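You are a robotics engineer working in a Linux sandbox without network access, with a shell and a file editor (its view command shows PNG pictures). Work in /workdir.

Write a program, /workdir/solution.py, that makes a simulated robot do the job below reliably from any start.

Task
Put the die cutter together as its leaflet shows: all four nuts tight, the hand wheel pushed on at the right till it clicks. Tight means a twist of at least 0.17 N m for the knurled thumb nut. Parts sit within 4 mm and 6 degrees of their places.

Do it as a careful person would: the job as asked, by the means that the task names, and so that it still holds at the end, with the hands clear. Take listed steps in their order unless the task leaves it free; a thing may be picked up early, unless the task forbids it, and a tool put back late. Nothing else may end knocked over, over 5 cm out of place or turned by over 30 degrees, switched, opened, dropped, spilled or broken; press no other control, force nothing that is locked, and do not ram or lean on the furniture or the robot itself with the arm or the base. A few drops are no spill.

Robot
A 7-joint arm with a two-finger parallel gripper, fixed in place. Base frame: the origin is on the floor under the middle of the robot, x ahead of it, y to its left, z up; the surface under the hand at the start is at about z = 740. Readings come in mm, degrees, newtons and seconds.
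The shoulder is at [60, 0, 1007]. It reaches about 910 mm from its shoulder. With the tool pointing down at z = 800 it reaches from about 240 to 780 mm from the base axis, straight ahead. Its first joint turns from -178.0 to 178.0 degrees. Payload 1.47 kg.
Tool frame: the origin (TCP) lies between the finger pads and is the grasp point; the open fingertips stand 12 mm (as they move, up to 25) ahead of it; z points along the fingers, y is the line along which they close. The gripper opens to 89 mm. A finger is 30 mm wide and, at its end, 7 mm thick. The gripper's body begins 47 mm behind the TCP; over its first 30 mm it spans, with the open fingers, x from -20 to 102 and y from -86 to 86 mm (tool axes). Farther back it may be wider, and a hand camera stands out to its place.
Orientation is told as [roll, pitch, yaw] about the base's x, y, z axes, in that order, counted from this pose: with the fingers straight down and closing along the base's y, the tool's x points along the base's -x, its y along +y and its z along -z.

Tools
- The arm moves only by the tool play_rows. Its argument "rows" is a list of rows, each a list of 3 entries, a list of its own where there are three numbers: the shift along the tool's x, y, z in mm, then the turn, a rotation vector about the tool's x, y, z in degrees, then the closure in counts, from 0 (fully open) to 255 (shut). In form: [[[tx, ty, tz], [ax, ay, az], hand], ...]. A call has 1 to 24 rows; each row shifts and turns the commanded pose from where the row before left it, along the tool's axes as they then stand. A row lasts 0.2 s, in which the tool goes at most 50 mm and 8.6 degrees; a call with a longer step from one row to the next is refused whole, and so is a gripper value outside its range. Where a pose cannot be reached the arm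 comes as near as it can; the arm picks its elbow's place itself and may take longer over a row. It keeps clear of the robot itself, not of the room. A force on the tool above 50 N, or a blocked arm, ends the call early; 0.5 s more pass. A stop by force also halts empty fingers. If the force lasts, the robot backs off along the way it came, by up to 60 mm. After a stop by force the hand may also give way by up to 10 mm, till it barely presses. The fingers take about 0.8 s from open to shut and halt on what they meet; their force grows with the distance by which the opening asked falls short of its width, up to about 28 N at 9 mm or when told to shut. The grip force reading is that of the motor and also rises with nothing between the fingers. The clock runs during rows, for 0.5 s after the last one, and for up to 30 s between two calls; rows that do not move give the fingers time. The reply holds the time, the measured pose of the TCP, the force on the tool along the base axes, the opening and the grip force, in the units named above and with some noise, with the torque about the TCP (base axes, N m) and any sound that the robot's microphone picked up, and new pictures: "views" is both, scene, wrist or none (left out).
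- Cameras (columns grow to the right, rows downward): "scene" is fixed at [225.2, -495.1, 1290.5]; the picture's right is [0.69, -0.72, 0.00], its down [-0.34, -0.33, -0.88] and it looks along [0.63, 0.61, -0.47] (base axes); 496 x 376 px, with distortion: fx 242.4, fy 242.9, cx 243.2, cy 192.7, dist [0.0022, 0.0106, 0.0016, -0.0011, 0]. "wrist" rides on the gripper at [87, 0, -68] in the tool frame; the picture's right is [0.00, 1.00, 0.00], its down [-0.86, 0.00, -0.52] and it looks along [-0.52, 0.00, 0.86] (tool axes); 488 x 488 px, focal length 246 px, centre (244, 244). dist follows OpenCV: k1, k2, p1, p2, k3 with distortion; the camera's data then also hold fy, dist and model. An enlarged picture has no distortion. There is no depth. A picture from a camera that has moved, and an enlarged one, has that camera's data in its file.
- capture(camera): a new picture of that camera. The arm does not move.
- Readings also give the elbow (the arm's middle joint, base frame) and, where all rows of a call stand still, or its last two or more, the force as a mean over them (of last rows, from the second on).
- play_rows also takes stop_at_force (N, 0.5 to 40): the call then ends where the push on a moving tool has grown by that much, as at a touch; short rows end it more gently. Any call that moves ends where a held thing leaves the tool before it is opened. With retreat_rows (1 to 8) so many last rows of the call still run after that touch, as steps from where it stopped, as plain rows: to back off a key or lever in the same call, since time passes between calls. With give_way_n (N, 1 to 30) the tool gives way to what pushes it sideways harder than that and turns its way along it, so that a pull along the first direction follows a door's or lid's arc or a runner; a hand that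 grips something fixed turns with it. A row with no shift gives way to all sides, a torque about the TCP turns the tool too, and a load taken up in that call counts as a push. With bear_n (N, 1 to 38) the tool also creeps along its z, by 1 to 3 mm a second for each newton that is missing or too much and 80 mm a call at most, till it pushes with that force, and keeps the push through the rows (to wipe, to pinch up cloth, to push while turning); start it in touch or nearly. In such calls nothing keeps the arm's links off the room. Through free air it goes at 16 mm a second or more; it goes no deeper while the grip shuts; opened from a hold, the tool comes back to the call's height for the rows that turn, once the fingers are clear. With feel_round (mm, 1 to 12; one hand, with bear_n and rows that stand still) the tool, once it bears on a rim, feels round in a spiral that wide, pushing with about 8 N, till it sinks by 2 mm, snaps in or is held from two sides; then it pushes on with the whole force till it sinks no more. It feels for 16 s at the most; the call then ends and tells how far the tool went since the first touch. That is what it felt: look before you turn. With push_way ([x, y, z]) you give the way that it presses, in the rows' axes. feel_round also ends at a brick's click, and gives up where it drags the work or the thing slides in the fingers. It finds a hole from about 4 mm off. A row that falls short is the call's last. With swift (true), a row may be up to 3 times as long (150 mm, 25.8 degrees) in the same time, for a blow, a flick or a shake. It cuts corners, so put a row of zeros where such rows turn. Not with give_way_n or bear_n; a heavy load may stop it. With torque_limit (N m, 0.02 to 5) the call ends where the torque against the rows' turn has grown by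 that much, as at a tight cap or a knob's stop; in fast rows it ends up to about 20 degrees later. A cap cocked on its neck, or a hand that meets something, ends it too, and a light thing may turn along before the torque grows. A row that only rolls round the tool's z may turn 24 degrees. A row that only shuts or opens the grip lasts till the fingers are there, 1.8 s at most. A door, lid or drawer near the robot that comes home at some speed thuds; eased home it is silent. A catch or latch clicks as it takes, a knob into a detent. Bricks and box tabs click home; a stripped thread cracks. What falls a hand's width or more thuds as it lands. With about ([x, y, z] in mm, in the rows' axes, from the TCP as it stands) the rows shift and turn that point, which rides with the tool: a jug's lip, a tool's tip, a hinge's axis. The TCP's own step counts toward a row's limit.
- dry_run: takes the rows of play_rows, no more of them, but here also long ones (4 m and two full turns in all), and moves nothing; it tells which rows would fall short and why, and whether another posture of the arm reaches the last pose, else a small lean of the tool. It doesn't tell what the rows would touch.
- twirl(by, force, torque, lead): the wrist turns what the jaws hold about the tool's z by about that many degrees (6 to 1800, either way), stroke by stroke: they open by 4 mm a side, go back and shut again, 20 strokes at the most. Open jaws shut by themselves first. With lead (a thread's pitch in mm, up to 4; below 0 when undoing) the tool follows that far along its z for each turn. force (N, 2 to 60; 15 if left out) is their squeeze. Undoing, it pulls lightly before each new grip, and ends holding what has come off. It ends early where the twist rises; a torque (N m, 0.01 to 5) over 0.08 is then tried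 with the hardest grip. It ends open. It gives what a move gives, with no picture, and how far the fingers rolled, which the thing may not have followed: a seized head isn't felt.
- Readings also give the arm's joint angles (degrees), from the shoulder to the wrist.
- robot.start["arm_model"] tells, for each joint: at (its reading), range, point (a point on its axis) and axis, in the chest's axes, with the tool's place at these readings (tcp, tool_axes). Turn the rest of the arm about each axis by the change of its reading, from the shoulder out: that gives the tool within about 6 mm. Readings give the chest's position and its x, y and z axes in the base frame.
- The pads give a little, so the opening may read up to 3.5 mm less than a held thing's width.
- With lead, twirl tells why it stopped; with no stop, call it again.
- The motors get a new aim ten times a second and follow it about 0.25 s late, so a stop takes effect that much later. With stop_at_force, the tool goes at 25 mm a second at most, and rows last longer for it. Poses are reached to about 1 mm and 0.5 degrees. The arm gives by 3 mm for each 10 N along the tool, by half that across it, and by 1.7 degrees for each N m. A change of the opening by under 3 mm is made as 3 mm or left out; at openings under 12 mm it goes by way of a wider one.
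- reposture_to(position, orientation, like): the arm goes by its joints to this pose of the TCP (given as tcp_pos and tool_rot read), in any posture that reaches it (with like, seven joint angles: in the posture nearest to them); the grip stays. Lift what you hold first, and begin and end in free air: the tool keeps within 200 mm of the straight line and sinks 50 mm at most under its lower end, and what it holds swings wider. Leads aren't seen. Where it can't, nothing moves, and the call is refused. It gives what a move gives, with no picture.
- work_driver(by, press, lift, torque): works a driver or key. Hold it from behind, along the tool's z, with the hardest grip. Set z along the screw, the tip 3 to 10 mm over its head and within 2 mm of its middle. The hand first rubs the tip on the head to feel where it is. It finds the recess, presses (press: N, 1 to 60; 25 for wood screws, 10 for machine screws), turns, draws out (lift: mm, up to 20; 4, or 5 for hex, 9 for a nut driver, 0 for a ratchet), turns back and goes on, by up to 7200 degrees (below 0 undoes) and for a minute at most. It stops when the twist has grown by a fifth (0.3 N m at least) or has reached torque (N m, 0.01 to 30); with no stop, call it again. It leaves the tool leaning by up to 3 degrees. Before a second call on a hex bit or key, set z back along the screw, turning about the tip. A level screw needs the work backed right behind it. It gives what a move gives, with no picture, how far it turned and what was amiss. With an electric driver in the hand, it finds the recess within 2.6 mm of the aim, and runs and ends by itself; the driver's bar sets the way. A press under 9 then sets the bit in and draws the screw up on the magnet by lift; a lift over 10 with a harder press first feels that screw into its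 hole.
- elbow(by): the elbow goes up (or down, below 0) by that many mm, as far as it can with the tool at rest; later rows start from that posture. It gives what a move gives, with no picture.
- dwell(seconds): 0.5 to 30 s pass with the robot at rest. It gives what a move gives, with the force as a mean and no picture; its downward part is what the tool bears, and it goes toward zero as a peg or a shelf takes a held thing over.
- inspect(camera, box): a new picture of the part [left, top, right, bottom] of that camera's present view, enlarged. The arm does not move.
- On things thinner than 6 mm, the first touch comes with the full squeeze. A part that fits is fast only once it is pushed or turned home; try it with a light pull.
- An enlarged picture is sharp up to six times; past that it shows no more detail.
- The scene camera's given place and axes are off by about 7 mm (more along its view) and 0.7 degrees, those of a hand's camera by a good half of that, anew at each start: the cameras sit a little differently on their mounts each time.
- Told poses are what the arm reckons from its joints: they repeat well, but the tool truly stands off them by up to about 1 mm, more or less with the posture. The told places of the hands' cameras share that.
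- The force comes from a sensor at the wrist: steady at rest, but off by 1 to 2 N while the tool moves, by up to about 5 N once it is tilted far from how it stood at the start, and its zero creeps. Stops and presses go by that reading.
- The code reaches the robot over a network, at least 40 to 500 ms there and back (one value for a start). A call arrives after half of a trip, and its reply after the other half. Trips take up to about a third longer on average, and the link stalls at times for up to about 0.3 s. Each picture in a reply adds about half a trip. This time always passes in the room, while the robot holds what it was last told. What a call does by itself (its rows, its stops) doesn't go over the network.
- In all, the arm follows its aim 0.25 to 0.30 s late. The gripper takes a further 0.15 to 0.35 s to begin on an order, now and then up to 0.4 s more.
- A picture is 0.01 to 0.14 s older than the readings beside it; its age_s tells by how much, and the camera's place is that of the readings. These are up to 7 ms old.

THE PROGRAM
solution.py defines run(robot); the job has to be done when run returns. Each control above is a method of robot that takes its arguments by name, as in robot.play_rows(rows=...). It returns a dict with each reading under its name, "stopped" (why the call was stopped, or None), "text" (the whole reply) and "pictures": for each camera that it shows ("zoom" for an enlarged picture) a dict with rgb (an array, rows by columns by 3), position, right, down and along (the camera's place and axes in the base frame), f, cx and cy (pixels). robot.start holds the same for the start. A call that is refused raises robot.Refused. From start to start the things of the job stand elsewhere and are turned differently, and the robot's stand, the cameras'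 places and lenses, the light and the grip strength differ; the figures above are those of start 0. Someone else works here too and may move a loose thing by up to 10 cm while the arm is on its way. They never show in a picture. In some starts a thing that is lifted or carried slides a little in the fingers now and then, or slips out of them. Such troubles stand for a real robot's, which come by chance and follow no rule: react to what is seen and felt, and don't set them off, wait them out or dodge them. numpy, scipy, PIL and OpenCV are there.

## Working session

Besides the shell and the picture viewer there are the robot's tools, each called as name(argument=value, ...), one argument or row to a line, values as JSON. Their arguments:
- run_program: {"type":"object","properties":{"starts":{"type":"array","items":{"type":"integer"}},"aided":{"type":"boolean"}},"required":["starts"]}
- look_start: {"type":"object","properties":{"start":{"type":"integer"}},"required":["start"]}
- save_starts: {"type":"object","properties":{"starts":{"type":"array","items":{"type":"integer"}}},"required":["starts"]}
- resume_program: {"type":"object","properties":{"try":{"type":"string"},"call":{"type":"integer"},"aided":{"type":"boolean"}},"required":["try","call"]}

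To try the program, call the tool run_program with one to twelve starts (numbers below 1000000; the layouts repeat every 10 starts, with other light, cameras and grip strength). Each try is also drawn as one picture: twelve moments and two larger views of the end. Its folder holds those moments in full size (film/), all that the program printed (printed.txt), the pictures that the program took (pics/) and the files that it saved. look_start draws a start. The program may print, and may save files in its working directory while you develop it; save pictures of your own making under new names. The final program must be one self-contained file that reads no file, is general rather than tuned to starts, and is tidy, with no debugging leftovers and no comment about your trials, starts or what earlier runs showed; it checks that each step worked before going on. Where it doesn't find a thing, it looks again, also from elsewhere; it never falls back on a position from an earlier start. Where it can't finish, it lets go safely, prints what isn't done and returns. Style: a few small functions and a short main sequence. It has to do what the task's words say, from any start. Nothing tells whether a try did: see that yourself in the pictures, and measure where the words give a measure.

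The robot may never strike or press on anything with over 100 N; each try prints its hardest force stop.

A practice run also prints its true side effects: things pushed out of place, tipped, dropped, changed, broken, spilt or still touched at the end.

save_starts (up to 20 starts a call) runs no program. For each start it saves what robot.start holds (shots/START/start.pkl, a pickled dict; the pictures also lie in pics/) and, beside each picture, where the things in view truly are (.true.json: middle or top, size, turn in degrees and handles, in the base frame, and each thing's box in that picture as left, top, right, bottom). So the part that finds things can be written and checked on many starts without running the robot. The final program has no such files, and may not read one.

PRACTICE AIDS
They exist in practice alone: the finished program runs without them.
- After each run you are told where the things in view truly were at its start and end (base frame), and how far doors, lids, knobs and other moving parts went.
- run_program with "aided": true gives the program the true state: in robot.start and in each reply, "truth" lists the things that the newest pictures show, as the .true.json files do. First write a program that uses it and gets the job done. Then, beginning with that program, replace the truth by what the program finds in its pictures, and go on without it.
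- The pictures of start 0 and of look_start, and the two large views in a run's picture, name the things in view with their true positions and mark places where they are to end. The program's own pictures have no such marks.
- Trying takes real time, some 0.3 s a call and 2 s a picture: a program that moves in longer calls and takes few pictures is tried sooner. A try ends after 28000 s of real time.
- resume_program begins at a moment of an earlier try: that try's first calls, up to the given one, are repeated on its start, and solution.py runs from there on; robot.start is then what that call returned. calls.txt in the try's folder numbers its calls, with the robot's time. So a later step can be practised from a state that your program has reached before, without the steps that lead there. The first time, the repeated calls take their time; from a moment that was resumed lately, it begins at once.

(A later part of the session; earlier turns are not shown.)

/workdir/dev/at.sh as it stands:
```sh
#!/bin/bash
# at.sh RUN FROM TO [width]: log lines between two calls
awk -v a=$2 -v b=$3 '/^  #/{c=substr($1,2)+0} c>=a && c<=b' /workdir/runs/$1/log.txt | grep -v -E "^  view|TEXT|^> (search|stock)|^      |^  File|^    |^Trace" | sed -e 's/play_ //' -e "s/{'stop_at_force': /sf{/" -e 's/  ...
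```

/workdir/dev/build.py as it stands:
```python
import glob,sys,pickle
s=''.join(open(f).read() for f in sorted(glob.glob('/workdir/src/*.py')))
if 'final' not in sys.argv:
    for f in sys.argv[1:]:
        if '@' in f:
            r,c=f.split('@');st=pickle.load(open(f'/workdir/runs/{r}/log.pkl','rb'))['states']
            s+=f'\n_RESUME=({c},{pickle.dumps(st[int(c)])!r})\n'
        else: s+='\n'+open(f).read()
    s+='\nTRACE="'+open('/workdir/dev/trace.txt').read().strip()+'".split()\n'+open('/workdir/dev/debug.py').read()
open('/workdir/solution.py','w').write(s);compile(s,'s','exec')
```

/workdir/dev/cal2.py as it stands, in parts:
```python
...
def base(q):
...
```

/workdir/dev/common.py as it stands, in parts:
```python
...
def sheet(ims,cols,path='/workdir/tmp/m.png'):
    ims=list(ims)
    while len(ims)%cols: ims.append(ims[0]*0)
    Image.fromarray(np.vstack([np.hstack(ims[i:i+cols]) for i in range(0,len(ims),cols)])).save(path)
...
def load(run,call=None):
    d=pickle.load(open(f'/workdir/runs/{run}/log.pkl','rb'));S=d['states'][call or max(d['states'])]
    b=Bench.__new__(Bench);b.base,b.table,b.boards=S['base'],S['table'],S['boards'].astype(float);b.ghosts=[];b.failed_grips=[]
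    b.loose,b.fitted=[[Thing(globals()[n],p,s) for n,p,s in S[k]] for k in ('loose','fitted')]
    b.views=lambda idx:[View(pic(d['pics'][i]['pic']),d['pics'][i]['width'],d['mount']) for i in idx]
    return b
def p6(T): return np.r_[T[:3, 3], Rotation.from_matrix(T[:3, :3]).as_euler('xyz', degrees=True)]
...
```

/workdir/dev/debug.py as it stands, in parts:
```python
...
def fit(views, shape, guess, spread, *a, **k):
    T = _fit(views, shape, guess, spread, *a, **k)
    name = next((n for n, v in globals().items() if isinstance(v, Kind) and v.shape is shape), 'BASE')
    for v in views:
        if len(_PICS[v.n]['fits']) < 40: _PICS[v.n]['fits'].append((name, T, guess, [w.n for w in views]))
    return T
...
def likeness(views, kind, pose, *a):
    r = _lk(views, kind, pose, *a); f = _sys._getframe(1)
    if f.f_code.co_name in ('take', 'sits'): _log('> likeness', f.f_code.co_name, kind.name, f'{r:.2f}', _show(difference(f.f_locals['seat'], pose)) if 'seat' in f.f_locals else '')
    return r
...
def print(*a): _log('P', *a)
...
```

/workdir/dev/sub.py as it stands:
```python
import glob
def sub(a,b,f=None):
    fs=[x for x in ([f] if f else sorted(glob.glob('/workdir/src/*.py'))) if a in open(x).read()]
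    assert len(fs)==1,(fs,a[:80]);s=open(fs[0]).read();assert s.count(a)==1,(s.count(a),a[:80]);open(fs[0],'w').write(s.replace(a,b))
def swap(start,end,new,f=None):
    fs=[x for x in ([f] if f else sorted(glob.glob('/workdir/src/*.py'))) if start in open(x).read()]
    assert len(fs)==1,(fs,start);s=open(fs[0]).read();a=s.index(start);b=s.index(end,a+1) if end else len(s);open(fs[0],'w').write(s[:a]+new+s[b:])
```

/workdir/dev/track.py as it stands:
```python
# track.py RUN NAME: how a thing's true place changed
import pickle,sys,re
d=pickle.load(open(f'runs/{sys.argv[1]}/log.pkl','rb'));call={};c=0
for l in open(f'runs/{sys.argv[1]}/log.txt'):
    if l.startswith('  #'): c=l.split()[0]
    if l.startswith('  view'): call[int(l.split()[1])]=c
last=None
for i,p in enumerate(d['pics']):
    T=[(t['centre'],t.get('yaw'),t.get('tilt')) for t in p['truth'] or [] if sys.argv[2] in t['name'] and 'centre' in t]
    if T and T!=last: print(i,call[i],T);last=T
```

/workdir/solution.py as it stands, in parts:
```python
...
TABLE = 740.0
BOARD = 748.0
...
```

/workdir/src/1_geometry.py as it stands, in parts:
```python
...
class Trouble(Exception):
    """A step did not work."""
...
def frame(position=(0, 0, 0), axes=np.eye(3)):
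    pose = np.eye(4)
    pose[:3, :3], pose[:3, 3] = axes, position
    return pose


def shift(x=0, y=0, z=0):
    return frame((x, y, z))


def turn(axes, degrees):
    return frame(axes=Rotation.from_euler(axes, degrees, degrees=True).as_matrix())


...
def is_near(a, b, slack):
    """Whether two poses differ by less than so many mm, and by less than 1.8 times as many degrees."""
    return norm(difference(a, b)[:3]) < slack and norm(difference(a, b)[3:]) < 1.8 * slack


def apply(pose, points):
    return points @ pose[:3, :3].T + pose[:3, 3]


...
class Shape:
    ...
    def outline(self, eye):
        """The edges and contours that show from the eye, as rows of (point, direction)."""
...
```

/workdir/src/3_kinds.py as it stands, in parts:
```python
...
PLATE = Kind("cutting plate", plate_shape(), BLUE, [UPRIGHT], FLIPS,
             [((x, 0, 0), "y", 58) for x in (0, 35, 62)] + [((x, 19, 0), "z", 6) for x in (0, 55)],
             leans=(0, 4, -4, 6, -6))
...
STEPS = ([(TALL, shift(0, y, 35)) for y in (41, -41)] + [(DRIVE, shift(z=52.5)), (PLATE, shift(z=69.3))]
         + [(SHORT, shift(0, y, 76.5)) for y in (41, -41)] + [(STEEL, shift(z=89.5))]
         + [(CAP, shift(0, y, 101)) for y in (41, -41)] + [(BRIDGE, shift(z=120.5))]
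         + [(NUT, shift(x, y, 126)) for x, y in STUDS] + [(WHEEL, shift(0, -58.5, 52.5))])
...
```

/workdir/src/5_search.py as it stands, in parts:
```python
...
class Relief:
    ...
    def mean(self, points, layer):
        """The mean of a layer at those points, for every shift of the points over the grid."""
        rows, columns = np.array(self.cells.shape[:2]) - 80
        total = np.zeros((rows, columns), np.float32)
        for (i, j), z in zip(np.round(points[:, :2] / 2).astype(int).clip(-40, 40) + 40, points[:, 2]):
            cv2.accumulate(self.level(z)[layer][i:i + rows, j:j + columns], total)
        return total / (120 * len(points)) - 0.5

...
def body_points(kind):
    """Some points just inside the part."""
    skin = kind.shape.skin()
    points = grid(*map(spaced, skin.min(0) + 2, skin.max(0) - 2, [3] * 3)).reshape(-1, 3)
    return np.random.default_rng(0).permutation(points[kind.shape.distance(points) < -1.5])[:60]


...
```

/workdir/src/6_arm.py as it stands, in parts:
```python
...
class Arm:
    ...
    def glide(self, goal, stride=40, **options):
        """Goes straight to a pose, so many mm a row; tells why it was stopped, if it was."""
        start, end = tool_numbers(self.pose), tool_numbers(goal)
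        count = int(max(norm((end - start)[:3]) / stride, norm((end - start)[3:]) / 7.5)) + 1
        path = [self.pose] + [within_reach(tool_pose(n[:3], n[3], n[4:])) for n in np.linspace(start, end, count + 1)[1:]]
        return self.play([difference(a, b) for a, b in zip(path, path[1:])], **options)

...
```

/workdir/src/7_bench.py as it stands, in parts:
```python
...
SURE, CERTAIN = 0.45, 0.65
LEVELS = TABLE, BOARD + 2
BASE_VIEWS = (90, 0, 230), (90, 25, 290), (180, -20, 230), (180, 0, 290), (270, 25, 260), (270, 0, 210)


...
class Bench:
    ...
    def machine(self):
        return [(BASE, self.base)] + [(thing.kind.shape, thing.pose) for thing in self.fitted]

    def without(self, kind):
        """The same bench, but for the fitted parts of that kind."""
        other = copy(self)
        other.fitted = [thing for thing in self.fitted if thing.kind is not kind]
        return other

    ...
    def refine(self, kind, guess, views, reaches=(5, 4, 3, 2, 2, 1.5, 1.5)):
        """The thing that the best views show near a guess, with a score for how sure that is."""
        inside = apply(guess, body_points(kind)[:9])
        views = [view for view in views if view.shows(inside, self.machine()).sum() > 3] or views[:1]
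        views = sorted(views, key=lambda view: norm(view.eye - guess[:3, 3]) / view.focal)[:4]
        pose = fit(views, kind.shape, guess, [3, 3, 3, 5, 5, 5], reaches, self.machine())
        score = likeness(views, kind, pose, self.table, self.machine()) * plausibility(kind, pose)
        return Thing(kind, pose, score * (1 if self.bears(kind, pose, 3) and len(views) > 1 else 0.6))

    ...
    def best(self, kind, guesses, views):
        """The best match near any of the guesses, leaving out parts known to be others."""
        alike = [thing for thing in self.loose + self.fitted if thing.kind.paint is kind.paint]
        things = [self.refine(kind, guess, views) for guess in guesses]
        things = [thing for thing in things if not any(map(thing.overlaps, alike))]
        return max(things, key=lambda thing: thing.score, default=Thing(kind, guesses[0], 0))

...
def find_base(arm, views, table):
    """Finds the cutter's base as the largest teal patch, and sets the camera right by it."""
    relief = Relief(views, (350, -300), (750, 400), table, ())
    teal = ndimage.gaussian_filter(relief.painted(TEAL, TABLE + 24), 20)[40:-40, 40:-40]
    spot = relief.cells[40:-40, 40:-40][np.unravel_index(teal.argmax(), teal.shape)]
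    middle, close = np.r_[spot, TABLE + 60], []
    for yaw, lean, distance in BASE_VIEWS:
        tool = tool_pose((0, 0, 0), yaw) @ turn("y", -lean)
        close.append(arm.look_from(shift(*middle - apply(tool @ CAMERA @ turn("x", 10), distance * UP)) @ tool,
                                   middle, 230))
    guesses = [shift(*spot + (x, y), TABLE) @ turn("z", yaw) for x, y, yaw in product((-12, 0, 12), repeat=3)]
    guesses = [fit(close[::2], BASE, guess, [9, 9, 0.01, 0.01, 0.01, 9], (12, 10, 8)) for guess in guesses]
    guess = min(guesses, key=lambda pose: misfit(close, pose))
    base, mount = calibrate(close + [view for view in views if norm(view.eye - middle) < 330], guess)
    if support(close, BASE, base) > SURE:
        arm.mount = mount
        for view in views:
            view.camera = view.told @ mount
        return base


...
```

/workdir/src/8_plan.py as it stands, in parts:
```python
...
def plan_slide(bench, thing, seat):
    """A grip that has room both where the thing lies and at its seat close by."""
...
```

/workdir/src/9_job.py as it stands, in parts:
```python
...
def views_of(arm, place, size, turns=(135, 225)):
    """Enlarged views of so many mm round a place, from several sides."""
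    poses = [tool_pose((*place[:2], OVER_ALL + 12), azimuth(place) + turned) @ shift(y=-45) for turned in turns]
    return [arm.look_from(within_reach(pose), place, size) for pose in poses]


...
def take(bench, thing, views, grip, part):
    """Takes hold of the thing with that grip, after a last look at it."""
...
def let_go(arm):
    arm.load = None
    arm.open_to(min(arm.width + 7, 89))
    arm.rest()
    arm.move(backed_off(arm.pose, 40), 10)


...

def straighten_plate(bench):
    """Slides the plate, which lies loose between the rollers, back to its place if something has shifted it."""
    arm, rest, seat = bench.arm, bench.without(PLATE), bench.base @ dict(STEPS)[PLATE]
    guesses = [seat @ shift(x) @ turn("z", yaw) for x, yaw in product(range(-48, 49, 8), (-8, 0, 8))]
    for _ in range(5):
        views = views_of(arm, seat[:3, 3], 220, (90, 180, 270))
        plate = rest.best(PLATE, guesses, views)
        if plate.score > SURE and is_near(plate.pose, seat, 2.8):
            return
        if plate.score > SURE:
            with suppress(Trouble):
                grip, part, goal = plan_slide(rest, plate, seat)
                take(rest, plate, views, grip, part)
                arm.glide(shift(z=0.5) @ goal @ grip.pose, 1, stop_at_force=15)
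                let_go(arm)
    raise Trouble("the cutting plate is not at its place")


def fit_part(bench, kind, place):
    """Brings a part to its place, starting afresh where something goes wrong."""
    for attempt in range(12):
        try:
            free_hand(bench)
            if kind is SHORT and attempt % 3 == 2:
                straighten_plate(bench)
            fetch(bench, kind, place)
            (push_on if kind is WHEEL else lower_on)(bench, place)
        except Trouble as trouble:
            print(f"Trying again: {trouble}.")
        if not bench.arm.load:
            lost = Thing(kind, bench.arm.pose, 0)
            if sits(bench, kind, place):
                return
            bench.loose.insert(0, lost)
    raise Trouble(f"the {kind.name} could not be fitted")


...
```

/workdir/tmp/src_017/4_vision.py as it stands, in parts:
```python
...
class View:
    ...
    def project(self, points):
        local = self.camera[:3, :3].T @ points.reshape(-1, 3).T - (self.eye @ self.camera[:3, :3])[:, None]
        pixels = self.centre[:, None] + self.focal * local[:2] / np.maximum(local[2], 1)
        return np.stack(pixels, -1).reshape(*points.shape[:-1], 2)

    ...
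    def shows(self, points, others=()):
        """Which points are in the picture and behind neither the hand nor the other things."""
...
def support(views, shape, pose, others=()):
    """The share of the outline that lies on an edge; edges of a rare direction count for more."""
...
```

```bash
cd /workdir; bash dev/at.sh 019_start103 0 9999 150 | grep -v '^ #' | grep -v '^> best' | head -50; python dev/track.py 019_start103 'cutting plate'
```

```text
= state 526 3
= state 526 3
> make_sure ( cutting plate[694.7 175.3 752. -17.9 -0.6 151.1]s0.93 (v0 v1 v2 v3 v4 v5 v6)) => cutting plate[694.6 175.1 752.4 -18.4 -0.6 150.9]s0.95
> look_round ( cutting plate[614.1 80.4 740. 0. -0. -0. ]s0.00) => (cutting plate[694.6 175.1 752.4 -18.4 -0.6 150.9]s0.95 (v0 v1 v2 v3 v4 v5 v6))
> locate ( cutting plate) => (cutting plate[694.6 175.1 752.4 -18.4 -0.6 150.9]s0.95 (v0 v1 v2 v3 v4 v5 v6))
> plan_fitting ( cutting plate[694.6 175.1 752.4 -18.4 -0.6 150.9]s0.95 [614.1 80.4 809.3 0. -0. -0. ]) => None
> plan_transfer ( cutting plate[694.6 175.1 752.4 -18.4 -0.6 150.9]s0.95) => None
> plan_shove ( cutting plate[694.6 175.1 752.4 -18.4 -0.6 150.9]s0.95) => ([628.8 240.8 775.4 180. 0. 45. ] [31.8 -31.8 0. 0. 0. 0. ])
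> make_sure ( cutting plate[721.5 157.3 751.2 -15. -0.1 143.7]s0.67 (v7 v8)) => cutting plate[721.3 157.1 751.4 -16.7 -0.2 143.1]s0.88
> locate ( cutting plate) => (cutting plate[721.3 157.1 751.4 -16.7 -0.2 143.1]s0.88 (v7 v8))
> plan_fitting ( cutting plate[721.3 157.1 751.4 -16.7 -0.2 143.1]s0.88 [614.1 80.4 809.3 0. -0. -0. ]) => None
> plan_transfer ( cutting plate[721.3 157.1 751.4 -16.7 -0.2 143.1]s0.88) => None
> plan_shove ( cutting plate[721.3 157.1 751.4 -16.7 -0.2 143.1]s0.88) => ([657.1 221.3 778. 180. 0. 45. ] [31.8 -31.8 0. 0. 0. 0. ])
> make_sure ( cutting plate[728.8 148.8 747.2 -3.2 -2.5 137.6]s0.92 (v9 v10)) => cutting plate[728.8 148.8 747.3 -3.3 -2.5 137.6]s0.92
> locate ( cutting plate) => (cutting plate[728.8 148.8 747.3 -3.3 -2.5 137.6]s0.92 (v9 v10))
> plan_fitting ( cutting plate[728.8 148.8 747.3 -3.3 -2.5 137.6]s0.92 [614.1 80.4 809.3 0. -0. -0. ]) => None
> plan_transfer ( cutting plate[728.8 148.8 747.3 -3.3 -2.5 137.6]s0.92) => (grip(w58 b4.0 [56. 0. 22.4 180. -15. -0. ]) [728.8 148.8 747.3 3.3 2.5 -4
> likeness take cutting plate 0.86 
> take ( cutting plate[728.8 148.8 747.3 -3.3 -2.5 137.6]s0.92 (v9 v10) grip(w58 b4.0 [56. 0. 22.4 180. -15. -0. ]) [728.8 148.8 747.3 3.3 2.5 -42.4])
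> see_load () => [-60.2 0.1 7.9 180. -15.5 0. ]
> slide cutting plate [0.3 -0.1 -1.3 0. 0.5 -0. ] s0.89 grip 27.9
> put_down ( [390. 180. 743. 0. 0. 28.6]) => None
> make_sure ( cutting plate[390.5 180.4 743.5 0.9 -0.6 28.6]s0.86 (v13 v14)) => cutting plate[390.5 180.4 743.6 0.9 -0.6 28.6]s0.86
> locate ( cutting plate) => (cutting plate[390.5 180.4 743.6 0.9 -0.6 28.6]s0.86 (v13 v14))
> plan_fitting ( cutting plate[390.5 180.4 743.6 0.9 -0.6 28.6]s0.86 [614.1 80.4 809.3 0. -0. -0. ]) => (grip(w58 b4.2 [0. -0. 20. 180. 0. -0.]) [390.
> likeness take cutting plate 0.90 
> take ( cutting plate[390.5 180.4 743.6 0.9 -0.6 28.6]s0.86 (v13 v14) grip(w58 b4.2 [0. -0. 20. 180. 0. -0.]) [390.5 180.4 743.6 0.9 -0.6 28.6]) => N
> see_load () => [0.3 0.1 20.6 180. -0.4 0. ]
> slide cutting plate [-0.4 -0.1 -0.6 0. 0.4 -0. ] s0.78 grip 27.8
> line_up ( [0. 0. 69.3 0. 0. 0. ] [0. 0. 70.9 0. 0. 0. ]) => [614. 80.4 829.9 -180. -0.4 0. ]
> sink ( [614. 80.4 829.9 -180. -0.4 0. ]) => True
> lower_on ( [0. 0. 69.3 0. 0. 0. ]) => None
> likeness sits cutting plate 0.94 [1.5 -0. 0.1 0.2 0.2 0.5]
> sits ( cutting plate [0. 0. 69.3 0. 0. 0. ]) => True
> straighten_plate () => None
= state 658 4
cpu 40.19800463
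0 #528 [([695.0, 175.0, 752.0], 61.0, 162)]
7 #564 [([722.0, 157.0, 751.0], 53.0, 164)]
9 #581 [([730.0, 148.0, 747.0], 47.0, 176)]
12 #600 [([393.0, 179.0, 793.0], 119.0, 179)]
13 #611 [([392.0, 180.0, 743.0], 119.0, 180)]
16 #630 [([615.0, 80.0, 880.0], 90.0, 179)]
```

```bash
cd /workdir; python dev/build.py 018_start101@2045
```

```text
(no output)
```

resume_program(
  try="018_start101",
  call=2045,
  aided=true,
)

```text
start 101: the program ran to its end; ended at 4530 s after 47 calls; force stops 0; side effects: none; picture: runs/020_start101/film.png
truly, at the start (base frame, mm): tall bearing block middle [405.0, -161.0, 763.0], turned -78.0 degrees; tall bearing block middle [371.0, 166.0, 763.0], turned 120.0 degrees; short bearing block middle [775.0, -53.0, 758.0], turned -158.0 degrees; short bearing block middle [571.0, 298.0, 766.0], turned 37.0 degrees; bearing cap middle [766.0, 39.0, 746.0], turned 144.0 degrees; bearing cap middle [669.0, 397.0, 752.0], turned 30.0 degrees; cutting plate middle [735.0, 170.0, 759.0], turned -90.0 degrees; top bridge middle [828.0, 307.0, 760.0], turned -21.0 degrees; black drive roller middle [720.0, -219.0, 762.0], turned -6.0 degrees; steel top roller middle [785.0, -219.0, 762.0], turned -6.0 degrees; hand wheel middle [648.0, -214.0, 775.0], turned -79.0 degrees; knurled thumb nut middle [492.0, -33.0, 747.0], turned 43.0 degrees; knurled thumb nut middle [442.0, -232.0, 747.0], turned 128.0 degrees; knurled thumb nut middle [454.0, -310.0, 747.0], turned -55.0 degrees; knurled thumb nut middle [552.0, -286.0, 755.0], turned 152.0 degrees; title plaque middle [609.0, -435.0, 752.0], turned -90.0 degrees
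truly, at the end (base frame, mm): tall bearing block middle [615.0, 21.0, 775.0], turned 90.0 degrees; short bearing block middle [615.0, 22.0, 816.0], turned 90.0 degrees; short bearing block middle [614.0, -61.0, 816.0], turned 90.0 degrees; bearing cap middle [614.0, -61.0, 841.0], turned -89.0 degrees; bearing cap middle [615.0, 21.0, 841.0], turned 90.0 degrees; cutting plate middle [630.0, -22.0, 809.0], turned -96.0 degrees; top bridge middle [615.0, -19.0, 860.0], turned -90.0 degrees; black drive roller middle [615.0, -25.0, 792.0], turned 0.0 degrees; knurled thumb nut middle [588.0, -61.0, 859.0], turned 14.0 degrees; knurled thumb nut middle [642.0, -61.0, 859.0], turned 153.0 degrees; knurled thumb nut middle [588.0, 21.0, 859.0], turned -38.0 degrees; knurled thumb nut middle [642.0, 21.0, 859.0], turned 149.0 degrees; narrow parts board middle [685.0, -218.0, 745.0], turned -96.0 degrees; wide parts board middle [675.0, 245.0, 748.0], turned -90.0 degrees
```

```bash
cd /workdir; bash dev/at.sh 020_start101 0 9999 170 | head -60; python dev/track.py 020_start101 'cutting plate'
```

```text
 #2046 t4384 18 [659.7,-20.3,922.3] [0.1,0.0,88.2] F [-0.7,1.0,-1.1] w 88.8 | J [14,29,-20,87,10,66,84]
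 #2047 t4385 1 [659.5,-20.3,922.5] [0.1,0.0,88.4] F [-0.5,1.2,-1.1] w 88.8 | J [14,29,-20,87,10,66,84]
 #2049 t4388 12 [617.2,24.6,922.0] [-0.1,0.1,177.7] F [-0.2,1.3,-1.0] w 88.8 | J [7,19,-6,100,2,61,3]
 #2050 t4389 1 [617.4,24.6,921.8] [-0.1,0.0,177.5] F [-0.3,1.4,-0.9] w 88.8 | J [7,19,-6,100,2,61,4]
 #2052 t4393 13 [569.8,-17.5,921.6] [0.2,0.1,-91.8] F [-0.2,1.3,-0.8] w 88.8 | J [-4,10,2,112,0,57,-90]
 #2053 t4394 1 [570.0,-17.7,921.7] [0.2,0.1,-92.0] F [-0.1,1.6,-1.1] w 88.8 | J [-4,10,2,112,0,57,-90]
> best => cutting plate[631.6 -21.7 807.6 8.6 5. -4.2]s0.51
! plan_slide TROUBLE the cutting plate cannot be put straight
 #2055 t4422 24 [656.1,-20.5,921.6] [0.2,0.0,95.4] F [-0.7,1.0,-1.1] w 88.8 | J [14,28,-20,88,10,66,76]
 #2056 t4423 1 [659.8,-20.4,921.6] [0.1,0.0,88.0] F [-0.9,1.0,-0.9] w 88.8 | J [15,29,-21,87,11,66,83]
 #2057 t4424 1 [659.8,-20.6,921.9] [0.1,0.0,88.1] F [-0.8,1.3,-0.8] w 88.8 | J [15,29,-21,87,11,66,83]
 #2059 t4427 12 [617.4,25.3,921.6] [0.1,0.2,178.0] F [-0.2,1.2,-1.2] w 88.8 | J [9,19,-7,100,2,61,3]
 #2060 t4428 1 [617.6,25.5,921.5] [0.1,0.2,177.9] F [-0.1,1.3,-1.3] w 88.8 | J [9,19,-7,100,2,61,3]
 #2062 t4432 13 [569.4,-17.5,923.7] [0.0,0.0,-92.0] F [-0.4,1.2,-0.9] w 88.8 | J [-3,10,1,112,0,58,-90]
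 #2063 t4433 1 [569.5,-17.7,923.3] [0.0,0.0,-92.2] F [-0.3,1.2,-0.9] w 88.8 | J [-3,10,1,112,0,58,-90]
> best => cutting plate[631.7 -21.5 807.7 9.1 5.5 -4.3]s0.50
! plan_slide TROUBLE the cutting plate cannot be put straight
 #2065 t4451 24 [660.4,-20.7,919.8] [0.1,0.1,88.2] F [-0.6,1.2,-0.7] w 88.8 | J [15,29,-22,87,11,66,83]
 #2066 t4452 1 [660.5,-20.5,920.0] [0.0,0.1,88.3] F [-0.8,1.4,-1.1] w 88.8 | J [15,29,-22,88,11,66,83]
 #2068 t4456 12 [616.2,25.3,922.2] [-0.1,-0.4,178.2] F [0.0,1.1,-0.7] w 88.8 | J [9,19,-7,100,3,62,2]
 #2069 t4456 1 [616.4,25.7,922.7] [-0.1,-0.2,178.0] F [-0.2,1.1,-0.9] w 88.8 | J [9,19,-7,100,3,61,3]
 #2071 t4460 12 [570.3,-17.5,922.3] [0.1,-0.2,-92.0] F [-0.3,1.3,-0.8] w 88.8 | J [-3,10,1,112,0,58,-90]
 #2072 t4461 1 [570.3,-17.6,922.2] [0.0,-0.2,-92.1] F [-0.6,1.3,-0.9] w 88.8 | J [-3,10,1,112,0,58,-90]
> best => cutting plate[631.7 -21.5 808.1 9.1 5.6 -4.2]s0.51
! plan_slide TROUBLE the cutting plate cannot be put straight
 #2074 t4477 24 [659.2,-21.4,922.5] [0.0,-0.3,87.6] F [-0.2,1.1,-0.9] w 88.8 | J [13,28,-20,88,11,66,84]
 #2075 t4478 1 [659.1,-21.5,922.7] [0.0,-0.3,87.8] F [-0.3,1.1,-1.1] w 88.8 | J [13,28,-20,88,10,66,84]
 #2077 t4482 13 [616.8,25.3,921.8] [0.0,0.0,178.2] F [-0.2,1.3,-0.8] w 88.8 | J [7,19,-6,100,2,61,3]
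 #2078 t4483 1 [617.0,25.4,921.8] [0.0,0.0,178.0] F [-0.2,1.3,-0.9] w 88.8 | J [7,19,-6,100,2,61,3]
 #2080 t4486 12 [569.6,-17.6,921.4] [-0.2,0.2,-92.1] F [-0.1,1.3,-0.9] w 88.8 | J [-4,10,2,112,0,58,-90]
 #2081 t4487 1 [569.6,-17.4,921.3] [-0.2,0.2,-92.2] F [0.0,1.2,-0.9] w 88.8 | J [-4,10,2,112,0,58,-90]
> best => cutting plate[631.8 -21.4 807.7 9. 5.3 -4.2]s0.50
! plan_slide TROUBLE the cutting plate cannot be put straight
 #2083 t4504 24 [660.6,-21.3,921.6] [-0.2,0.3,88.0] F [-0.3,1.5,-0.9] w 88.8 | J [15,29,-21,88,11,66,83]
 #2084 t4505 1 [660.3,-20.9,921.5] [-0.2,0.2,88.2] F [-0.5,1.5,-1.2] w 88.8 | J [15,29,-21,88,11,65,83]
 #2086 t4509 12 [616.7,26.0,921.3] [0.0,0.2,178.0] F [-0.1,1.2,-1.0] w 88.8 | J [8,19,-7,100,2,61,3]
 #2087 t4510 1 [616.8,25.8,921.2] [0.0,0.2,177.9] F [-0.2,1.3,-1.0] w 88.8 | J [8,19,-7,100,2,61,3]
 #2089 t4514 13 [570.0,-17.8,922.0] [-0.2,0.1,-91.9] F [-0.2,1.2,-1.5] w 88.8 | J [-3,10,1,112,0,58,-90]
 #2090 t4515 1 [570.3,-18.0,922.4] [-0.1,0.0,-92.1] F [-0.1,1.3,-1.2] w 88.8 | J [-3,10,1,112,0,58,-90]
> best => cutting plate[631.6 -21.7 807.8 8.8 5.3 -4.2]s0.51
! plan_slide TROUBLE the cutting plate cannot be put straight
! straighten_plate TROUBLE the cutting plate is not at its place
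= state 2091 15
P Giving up: the cutting plate is not at its place. Not fitted: none.
 #2092 t4529 12 [409.2,0.5,1000.2] [0.1,0.0,-179.8] F [-0.4,1.2,-0.7] w 88.8 | J [-6,-25,6,135,2,69,-2]
cpu 71.557299627
0 #2047 [([630.0, -22.0, 809.0], -96.0, 0)]
```

```bash
cd /workdir; python - <<'E'
exec(open('/workdir/dev/common.py').read())
b=load('020_start101');V=b.views([0,1,2]);r=b.without(PLATE)
T=frame((630,-22,809.3))@turn('z',-6)
ims=[]
for v in V:
    im=cv2.resize(v.image,None,fx=1.1,fy=1.1);P=apply(T,PLATE.shape.outline(apply(inv(T),v.eye))[:,:3]);P=P[v.shows(P,r.machine())]
    for u in (v.project(P)+.5)*1.1-.5: cv2.circle(im,(int(u[0]*16),int(u[1]*16)),14,(255,0,255),-1,cv2.LINE_AA,4)
    ims.append(im)
sheet(ims,3)
print([v.shows(apply(T,body_points(PLATE)[:9]),r.machine()).sum() for v in V])
P=fit(V,PLATE.shape,T,[3,3,.1,.1,.1,5],(3,2,1.5,1),r.machine());print(p6(P),likeness(V,PLATE,P,b.table,r.machine()),support(V,PLATE.shape,P,r.machine()))
E
```

```text
[np.int64(2), np.int64(2), np.int64(0)]
[630.32 -22.03 809.29  -0.     0.02  -5.76] 0.8482306880737908 0.8482306880737908
```

View /workdir/tmp/m.png

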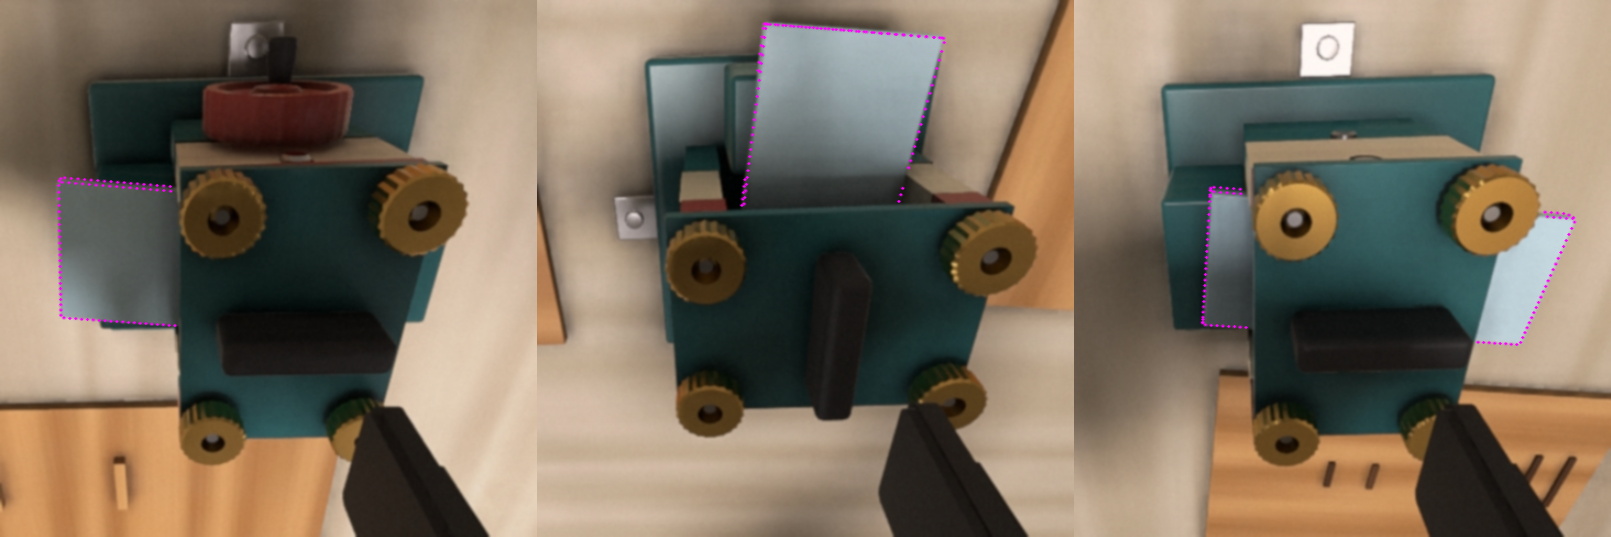

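```bash
cd /workdir; python - <<'E'
import sys;sys.path.insert(0,'dev')
from sub import *
swap('''        inside = apply(guess, body_points(kind)[:9])''','''        pose = fit(views, kind.shape, guess, [3, 3, 3''','''        inside = apply(guess, body_points(kind))
        worth = {view: view.shows(inside, self.machine()).mean() * view.focal / norm(view.eye - guess[:3, 3])
                 for view in views}
        views = sorted(filter(worth.get, views), key=worth.get)[-4:] or views[:1]
''')
exec(open('/workdir/dev/common.py').read())
b=load('020_start101');V=b.views([0,1,2]);r=b.without(PLATE);seat=b.base@dict(STEPS)[PLATE]
guesses = [seat @ shift(x) @ turn("z", yaw) for x, yaw in product(range(-48, 49, 8), (-8, 0, 8))]
t=time.time();T=sorted([r.refine(PLATE,g,V) for g in guesses],key=lambda t:-t.score);print(time.time()-t)
for t in T[:12]: print(round(t.score,2),p6(t.pose))
E
cat dev/t5.py; ls tmp/*.pkl runs
```

```text
5.984028577804565
0.85 [630.33 -21.87 809.69   0.1    0.57  -5.97]
0.53 [630.57 -18.75 812.31  -1.14   2.82  -5.45]
0.52 [656.21 -24.26 809.8    0.22   1.52  -6.76]
0.39 [647.38 -23.34 809.67   0.22   1.09  -6.54]
0.39 [643.06 -22.8  810.04   0.49   1.52  -6.7 ]
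0.39 [624.26 -21.24 809.7    0.33   0.75  -5.98]
0.27 [608.68 -19.81 809.49   0.51   0.56  -5.72]
0.24 [614.43 -21.18 807.52  -0.21  -1.72  -4.86]
0.21 [614.89 -19.69 805.62  -3.47  -0.85  -0.84]
0.18 [626.47 -19.19 810.49   1.61  -0.16   8.13]
0.15 [630.91 -17.24 814.9    6.57   4.45   1.44]
0.15 [663.3  -21.31 807.72  -4.33  -4.38 -13.3 ]
exec(open('/workdir/dev/common.py').read())
cal=pickle.load(open('tmp/cal.pkl','rb'))
def p6(T): return np.r_[T[:3, 3], Rotation.from_matrix(T[:3, :3]).as_euler('xyz', degrees=True)].round()
out={}
for s in eval(sys.argv[1]):
    L=pickle.load(open(f'runs/008_start{s}/log.pkl','rb'));b,m=cal[s]
    V=[View(l['pic'],89,m) for l in L[:20]]
    B=Bench.__new__(Bench);B.base=b;B.fitted=[];B.ghosts=[];B.table=table_colour(V);t=time.time();B.take_stock(V);print('start',s,round(time.time()-t),len(B.loose),'min score',min(t.score for t in B.loose))
    out[s]=dict(base=b,boards=B.boards,loose=[(t.kind.name,t.pose,t.score) for t in B.loose])
    pickle.dump(out[s],open(f'tmp/stock{s}.pkl','wb'))
tmp/cal.pkl
tmp/cal0.pkl
tmp/cal2.pkl
tmp/nuts.pkl
tmp/stock0.pkl
tmp/stock1.pkl
tmp/stock11.pkl
tmp/stock17.pkl
tmp/stock2.pkl
tmp/stock3.pkl
tmp/stock4.pkl
tmp/stock5.pkl
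tmp/stock6.pkl
tmp/stock7.pkl
tmp/stock8.pkl
tmp/stock9.pkl

runs:
002_start1
003_start0
004_start0
005_start0
006_start0
007_start0
008_start0
008_start1
008_start11
008_start17
008_start2
008_start3
008_start4
008_start5
008_start6
008_start7
008_start8
008_start9
009_start0
010_start0
010_start1
010_start2
010_start3
010_start4
010_start5
011_start4
012_start4
013_start4
014_start4
015_start4
017_start20
017_start21
017_start22
017_start23
017_start25
017_start27
017_start28
017_start29
018_start100
018_start101
018_start102
018_start103
018_start104
018_start105
019_start103
020_start101
```

```bash
cd /workdir; python - <<'E'
exec(open('/workdir/dev/common.py').read())
b=load('020_start101');V=b.views([0,1,2]);r=b.without(PLATE);seat=b.base@dict(STEPS)[PLATE]
t=time.time()
guesses = [fit(V,PLATE.shape,seat @ shift(x) @ turn("z", yaw),[9,9,.01,.01,.01,9],(10,8,6,4,3),r.machine()) for x, yaw in product(range(-48, 49, 8), (-6, 0, 6))]
T=sorted([r.refine(PLATE,g,V) for g in guesses],key=lambda t:-t.score);print(time.time()-t)
for t in T[:16]: print(round(t.score,2),p6(t.pose))
E
cp tmp/stock0.pkl tmp/stock0.old; mkdir -p tmp/oldstock; cp tmp/stock*.pkl tmp/oldstock/; python dev/t5.py "[0,1,2,3,4,5,6,7,8,9,11,17]"; python - <<'E'
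import pickle,numpy as np
for s in [0,1,2,3,4,5,6,7,8,9,11,17]:
    a=pickle.load(open(f'/workdir/tmp/oldstock/stock{s}.pkl','rb'))['loose'];b=pickle.load(open(f'/workdir/tmp/stock{s}.pkl','rb'))['loose']
    print(s,'max move',max(min(np.linalg.norm(p[:3,3]-q[:3,3]) for m,q,_ in a if m==n) for n,p,_ in b).round(1),'old min',round(min(x[2] for x in a),2),'new',sorted((round(x[2],2),x[0]) for x in b)[:3])
E
```

```text
9.44796633720398
0.85 [630.32 -21.95 809.63   0.28   0.51  -5.9 ]
0.85 [630.32 -21.95 809.63   0.28   0.51  -5.9 ]
0.85 [630.32 -21.95 809.63   0.29   0.51  -5.9 ]
0.85 [630.32 -21.95 809.63   0.29   0.51  -5.9 ]
0.85 [630.32 -21.95 809.63   0.28   0.51  -5.9 ]
0.85 [630.32 -21.95 809.64   0.28   0.52  -5.9 ]
0.75 [630.25 -21.89 813.48   0.06   3.63  -5.73]
0.52 [656.26 -24.42 809.1    0.22   0.33  -6.44]
0.52 [656.15 -24.4  809.1    0.2    0.32  -6.45]
0.51 [655.87 -24.38 809.11   0.16   0.25  -6.4 ]
0.51 [658.07 -24.61 809.16   0.15   0.42  -6.46]
0.5 [655.92 -24.39 809.1    0.17   0.26  -6.41]
0.5 [662.91 -25.16 809.14   0.19   0.49  -6.47]
0.29 [630.74 -16.5  813.84   0.23   3.7   -5.44]
0.24 [614.75 -19.83 805.33  -2.62  -0.74  -0.67]
0.21 [614.06 -22.52 807.82   4.31  -3.72  -3.43]
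Still running in the background as job /tmp/bash_jobs.1000/392a09237b73 (pid 23044).
```

```bash
tail -24 /tmp/bash_jobs.1000/392a09237b73/stdout; tail -3 /tmp/bash_jobs.1000/392a09237b73/stderr
```

```text
start 0 38 15 min score 0.5753338995381261
start 1 70 15 min score 0.5250516585740403
start 2 65 15 min score 0.570663307599874
start 3 50 15 min score 0.6224285624612702
start 4 39 15 min score 0.5593164813759982
start 5 33 15 min score 0.6453408232522767
start 6 39 15 min score 0.5302313096124887
start 7 37 15 min score 0.5424899677129851
start 8 47 15 min score 0.43565037696445996
start 9 54 15 min score 0.5281453535778223
start 11 75 15 min score 0.4915934686510709
start 17 36 15 min score 0.5753860420138441
0 max move 0.6 old min 0.62 new [(np.float64(0.58), 'hand wheel'), (np.float64(0.68), 'cutting plate'), (np.float64(0.68), 'drive roller')]
1 max move 0.7 old min 0.53 new [(np.float64(0.53), 'hand wheel'), (np.float64(0.6), 'tall block'), (np.float64(0.61), 'drive roller')]
2 max move 1.4 old min 0.57 new [(np.float64(0.57), 'bridge'), (np.float64(0.6), 'cap'), (np.float64(0.6), 'cutting plate')]
3 max move 0.5 old min 0.62 new [(np.float64(0.62), 'cutting plate'), (np.float64(0.63), 'bridge'), (np.float64(0.65), 'hand wheel')]
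4 max move 1.3 old min 0.67 new [(np.float64(0.56), 'cutting plate'), (np.float64(0.66), 'short block'), (np.float64(0.67), 'cap')]
5 max move 1.8 old min 0.65 new [(np.float64(0.65), 'cutting plate'), (np.float64(0.74), 'nut'), (np.float64(0.74), 'nut')]
6 max move 0.8 old min 0.53 new [(np.float64(0.53), 'hand wheel'), (np.float64(0.55), 'cutting plate'), (np.float64(0.67), 'drive roller')]
7 max move 1.6 old min 0.63 new [(np.float64(0.54), 'cutting plate'), (np.float64(0.65), 'drive roller'), (np.float64(0.68), 'hand wheel')]
8 max move 0.3 old min 0.44 new [(np.float64(0.44), 'cutting plate'), (np.float64(0.61), 'bridge'), (np.float64(0.65), 'cap')]
9 max move 0.4 old min 0.53 new [(np.float64(0.53), 'cutting plate'), (np.float64(0.55), 'hand wheel'), (np.float64(0.65), 'bridge')]
11 max move 0.5 old min 0.49 new [(np.float64(0.49), 'cap'), (np.float64(0.54), 'drive roller'), (np.float64(0.59), 'short block')]
17 max move 0.8 old min 0.64 new [(np.float64(0.58), 'cutting plate'), (np.float64(0.71), 'bridge'), (np.float64(0.75), 'hand wheel')]
```

```bash
cd /workdir; python - <<'E'
import sys;sys.path.insert(0,'dev')
from sub import *
swap('''def straighten_plate(bench):''','''def fit_part''','''def straighten_plate(bench):
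    """Slides the plate, which lies loose between the rollers, back to its place if something has shifted it."""
    arm, rest, seat = bench.arm, bench.without(PLATE), bench.base @ dict(STEPS)[PLATE]
    for _ in range(5):
        views = views_of(arm, seat[:3, 3], 220, (90, 180, 270))
        guesses = [fit(views, PLATE.shape, seat @ shift(x) @ turn("z", yaw), FLAT, (10, 8, 6, 4, 3), rest.machine())
                   for x, yaw in product(range(-48, 49, 8), (-6, 0, 6))]
        plate = rest.best(PLATE, [seat, *guesses], views)
        if plate.score > SURE:
            if is_near(plate.pose, seat, 2.8):
                return
            with suppress(Trouble):
                grip, part, goal = plan_slide(rest, plate, seat)
                take(rest, plate, views, grip, part)
                arm.glide(shift(z=0.5) @ goal @ grip.pose, 1, stop_at_force=15)
                let_go(arm)
    raise Trouble("the cutting plate is not at its place")


''')
sub('guess, [9, 9, 0.01, 0.01, 0.01, 9], (12, 10, 8))','guess, FLAT, (12, 10, 8))')
sub('''LEVELS = TABLE, BOARD + 2
''','''LEVELS = TABLE, BOARD + 2
FLAT = 9, 9, 0.01, 0.01, 0.01, 9  # the spread of a guess for something that lies level at a known height
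''')
E
python dev/build.py 018_start101@2045
```

```text
(no output)
```

resume_program(
  try="018_start101",
  call=2045,
  aided=true,
)

```text
start 101: the program ran to its end; ended at 4469 s after 36 calls; force stops 0; side effects: none; picture: runs/021_start101/film.png
truly, at the start (base frame, mm): tall bearing block middle [405.0, -161.0, 763.0], turned -78.0 degrees; tall bearing block middle [371.0, 166.0, 763.0], turned 120.0 degrees; short bearing block middle [775.0, -53.0, 758.0], turned -158.0 degrees; short bearing block middle [571.0, 298.0, 766.0], turned 37.0 degrees; bearing cap middle [766.0, 39.0, 746.0], turned 144.0 degrees; bearing cap middle [669.0, 397.0, 752.0], turned 30.0 degrees; cutting plate middle [735.0, 170.0, 759.0], turned -90.0 degrees; top bridge middle [828.0, 307.0, 760.0], turned -21.0 degrees; black drive roller middle [720.0, -219.0, 762.0], turned -6.0 degrees; steel top roller middle [785.0, -219.0, 762.0], turned -6.0 degrees; hand wheel middle [648.0, -214.0, 775.0], turned -79.0 degrees; knurled thumb nut middle [492.0, -33.0, 747.0], turned 43.0 degrees; knurled thumb nut middle [442.0, -232.0, 747.0], turned 128.0 degrees; knurled thumb nut middle [454.0, -310.0, 747.0], turned -55.0 degrees; knurled thumb nut middle [552.0, -286.0, 755.0], turned 152.0 degrees; title plaque middle [609.0, -435.0, 752.0], turned -90.0 degrees
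truly, at the end (base frame, mm): tall bearing block middle [615.0, 21.0, 775.0], turned 90.0 degrees; short bearing block middle [615.0, 22.0, 816.0], turned 90.0 degrees; short bearing block middle [614.0, -61.0, 816.0], turned 90.0 degrees; bearing cap middle [614.0, -61.0, 841.0], turned -89.0 degrees; bearing cap middle [615.0, 21.0, 841.0], turned 90.0 degrees; cutting plate middle [614.0, -20.0, 809.0], turned -90.0 degrees; top bridge middle [615.0, -19.0, 860.0], turned -90.0 degrees; black drive roller middle [615.0, -25.0, 792.0], turned 0.0 degrees; steel top roller middle [615.0, -21.0, 829.0], turned 180.0 degrees; knurled thumb nut middle [588.0, -61.0, 859.0], turned 14.0 degrees; knurled thumb nut middle [642.0, -61.0, 859.0], turned 153.0 degrees; knurled thumb nut middle [588.0, 21.0, 859.0], turned -38.0 degrees; knurled thumb nut middle [642.0, 21.0, 859.0], turned 149.0 degrees; narrow parts board middle [685.0, -218.0, 745.0], turned -96.0 degrees; wide parts board middle [675.0, 245.0, 748.0], turned -90.0 degrees
```

```bash
cd /workdir; bash dev/at.sh 021_start101 0 9999 150 | head -50; python dev/track.py 021_start101 'cutting plate'
```

```text
 #2046 t4384 18 [659.7,-21.2,922.0] [0.1,-0.2,87.8] F [-0.3,1.4,-1.0] w 88.8 | J [14,29,-20,87,10,66,84]
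 #2047 t4385 1 [659.7,-20.9,922.0] [0.1,-0.2,88.0] F [-0.3,1.6,-1.1] w 88.8 | J [13,29,-20,87,10,66,84]
 #2049 t4388 12 [615.8,25.8,922.0] [0.1,0.2,178.3] F [0.0,1.2,-1.2] w 88.8 | J [8,19,-6,101,2,61,3]
 #2050 t4389 1 [615.9,25.6,921.8] [0.0,0.2,178.1] F [-0.2,1.4,-1.0] w 88.8 | J [8,19,-6,101,2,61,3]
 #2052 t4393 12 [570.1,-18.1,921.8] [0.0,0.2,-92.1] F [-0.4,1.3,-1.1] w 88.8 | J [-4,10,2,112,0,58,-90]
 #2053 t4394 1 [570.2,-18.0,921.6] [-0.1,0.1,-92.2] F [-0.3,1.4,-1.0] w 88.8 | J [-4,10,2,112,0,58,-90]
> best => cutting plate[630.3 -21.8 809.7 -0.1 0.5 -6. ]s0.83
> plan_slide ( cutting plate[630.3 -21.8 809.7 -0.1 0.5 -6. ]s0.83 [615.5 -20. 809.3 0. -0. 0. ]) => (grip(w58 b4.2 [62. -0. 20. 180. 0. -0.]) [630.3 
 #2055 t4412 1 [570.2,-18.0,921.7] [-0.1,0.1,-92.2] F [-0.4,1.5,-0.8] w 70.8 | J [-4,10,2,112,0,58,-90]
 #2056 t4413 1 [570.3,-18.2,928.9] [0.0,0.1,-92.2] F [-0.4,1.4,-0.8] w 70.8 | J [-4,10,2,112,0,59,-90]
 #2057 t4416 13 [691.3,-27.4,928.1] [0.4,-0.7,174.2] F [-0.6,1.5,-1.1] w 70.8 | J [6,35,-12,75,7,72,0]
 #2058 t4418 2 [692.0,-26.7,878.9] [-0.1,-0.5,173.9] F [-0.6,1.1,-0.3] w 70.8 | J [6,37,-11,80,8,64,-1]
 #2059 t4419 1 [691.8,-27.0,878.7] [-0.1,-0.5,173.9] F [-0.4,1.2,-0.9] w 70.8 | J [6,37,-11,80,8,64,-1]
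> likeness take cutting plate 0.74 
 #2061 t4422 13 sf{8} [692.2,-27.5,830.2] [0.0,-0.1,174.4] F [-0.5,1.5,-0.8] w 70.8 | J [5,40,-11,83,8,58,-2]
 #2062 t4423 1 [691.5,-28.5,828.9] [0.0,-0.1,173.9] F [-0.4,1.3,-1.0] w 70.8 | J [5,40,-11,83,8,57,-1]
 #2063 t4425 1 [691.7,-28.3,829.0] [0.0,-0.1,173.9] F [-1.4,1.5,1.7] w 57.9 | J [5,40,-11,83,8,57,-1]
 #2064 t4426 2 [691.6,-28.3,829.0] [0.0,-0.1,173.9] F [-1.6,1.1,2.6] w 57.9 | J [5,40,-11,83,8,57,-1]
> take ( cutting plate[630.3 -21.8 809.7 -0.1 0.5 -6. ]s0.83 (v0 v1 v2) grip(w58 b4.2 [62. -0. 20. 180. 0. -0.]) [630.3 -21.8 809.7 -0.1 0.5 -6. ]) =>
 #2065 t4430 17 sf{15} [676.6,-19.8,828.9] [-0.1,0.2,-179.8] F [0.7,0.8,1.3] w 57.9 | J [6,37,-10,89,7,54,-6]
 #2066 t4432 1 [676.8,-19.5,828.6] [-0.1,0.2,-179.8] F [-0.6,1.0,-1.1] w 65.1 | J [6,37,-10,89,7,55,-6]
 #2067 t4433 2 [676.8,-19.6,828.7] [-0.1,0.2,-179.8] F [-0.5,1.0,-1.0] w 65.1 | J [6,37,-10,89,7,55,-6]
 #2068 t4435 5 [676.3,-19.5,869.0] [-0.1,0.2,-179.8] F [-0.8,1.1,-1.0] w 65.1 | J [6,34,-10,87,6,60,-6]
 #2069 t4436 2 [675.9,-19.6,928.6] [0.0,0.2,-179.8] F [-0.4,1.4,-1.3] w 65.1 | J [6,31,-10,82,6,68,-5]
 #2070 t4440 13 [660.6,-21.4,929.8] [0.2,-0.1,87.8] F [-0.4,1.5,-0.9] w 65.1 | J [17,29,-25,86,13,68,82]
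 #2071 t4440 1 [661.1,-21.1,922.7] [0.1,-0.1,88.0] F [-0.3,1.2,-0.9] w 65.1 | J [17,30,-25,87,13,66,82]
 #2072 t4442 1 [661.0,-21.3,922.5] [0.1,-0.1,88.0] F [-0.6,1.2,-1.2] w 88.8 | J [17,30,-25,87,13,66,82]
 #2073 t4443 1 [660.9,-21.3,922.5] [0.1,-0.1,88.0] F [-0.6,1.2,-0.9] w 88.8 | J [17,30,-25,87,13,66,82]
 #2075 t4446 12 [616.3,25.6,921.1] [0.1,0.2,177.9] F [-0.2,1.2,-1.1] w 88.8 | J [12,19,-10,101,4,60,2]
 #2076 t4447 1 [616.5,25.7,921.0] [0.0,0.2,177.7] F [-0.2,1.1,-1.1] w 88.8 | J [12,19,-10,101,4,60,2]
 #2078 t4451 13 [570.2,-18.0,922.7] [0.2,0.1,-91.9] F [-0.6,1.1,-0.9] w 88.8 | J [0,10,-2,112,0,58,-90]
 #2079 t4452 1 [570.5,-17.9,922.3] [0.1,0.0,-92.1] F [-0.5,1.2,-0.8] w 88.8 | J [0,10,-2,112,0,58,-90]
> best => cutting plate[614.7 -19.5 809.2 -2.1 0.4 -0.3]s0.89
> straighten_plate () => None
= state 2080 15
 #2081 t4469 12 [408.9,0.9,1000.0] [0.0,0.1,179.9] F [-0.5,1.2,-1.0] w 88.8 | J [0,-25,0,136,0,69,0]
cpu 31.464441867
0 #2047 [([630.0, -22.0, 809.0], -96.0, 0)]
4 #2073 [([614.0, -20.0, 809.0], -90.0, 0)]
```

```bash
cd /workdir; python dev/build.py; grep -c INJECT solution.py
```

```text
0
```

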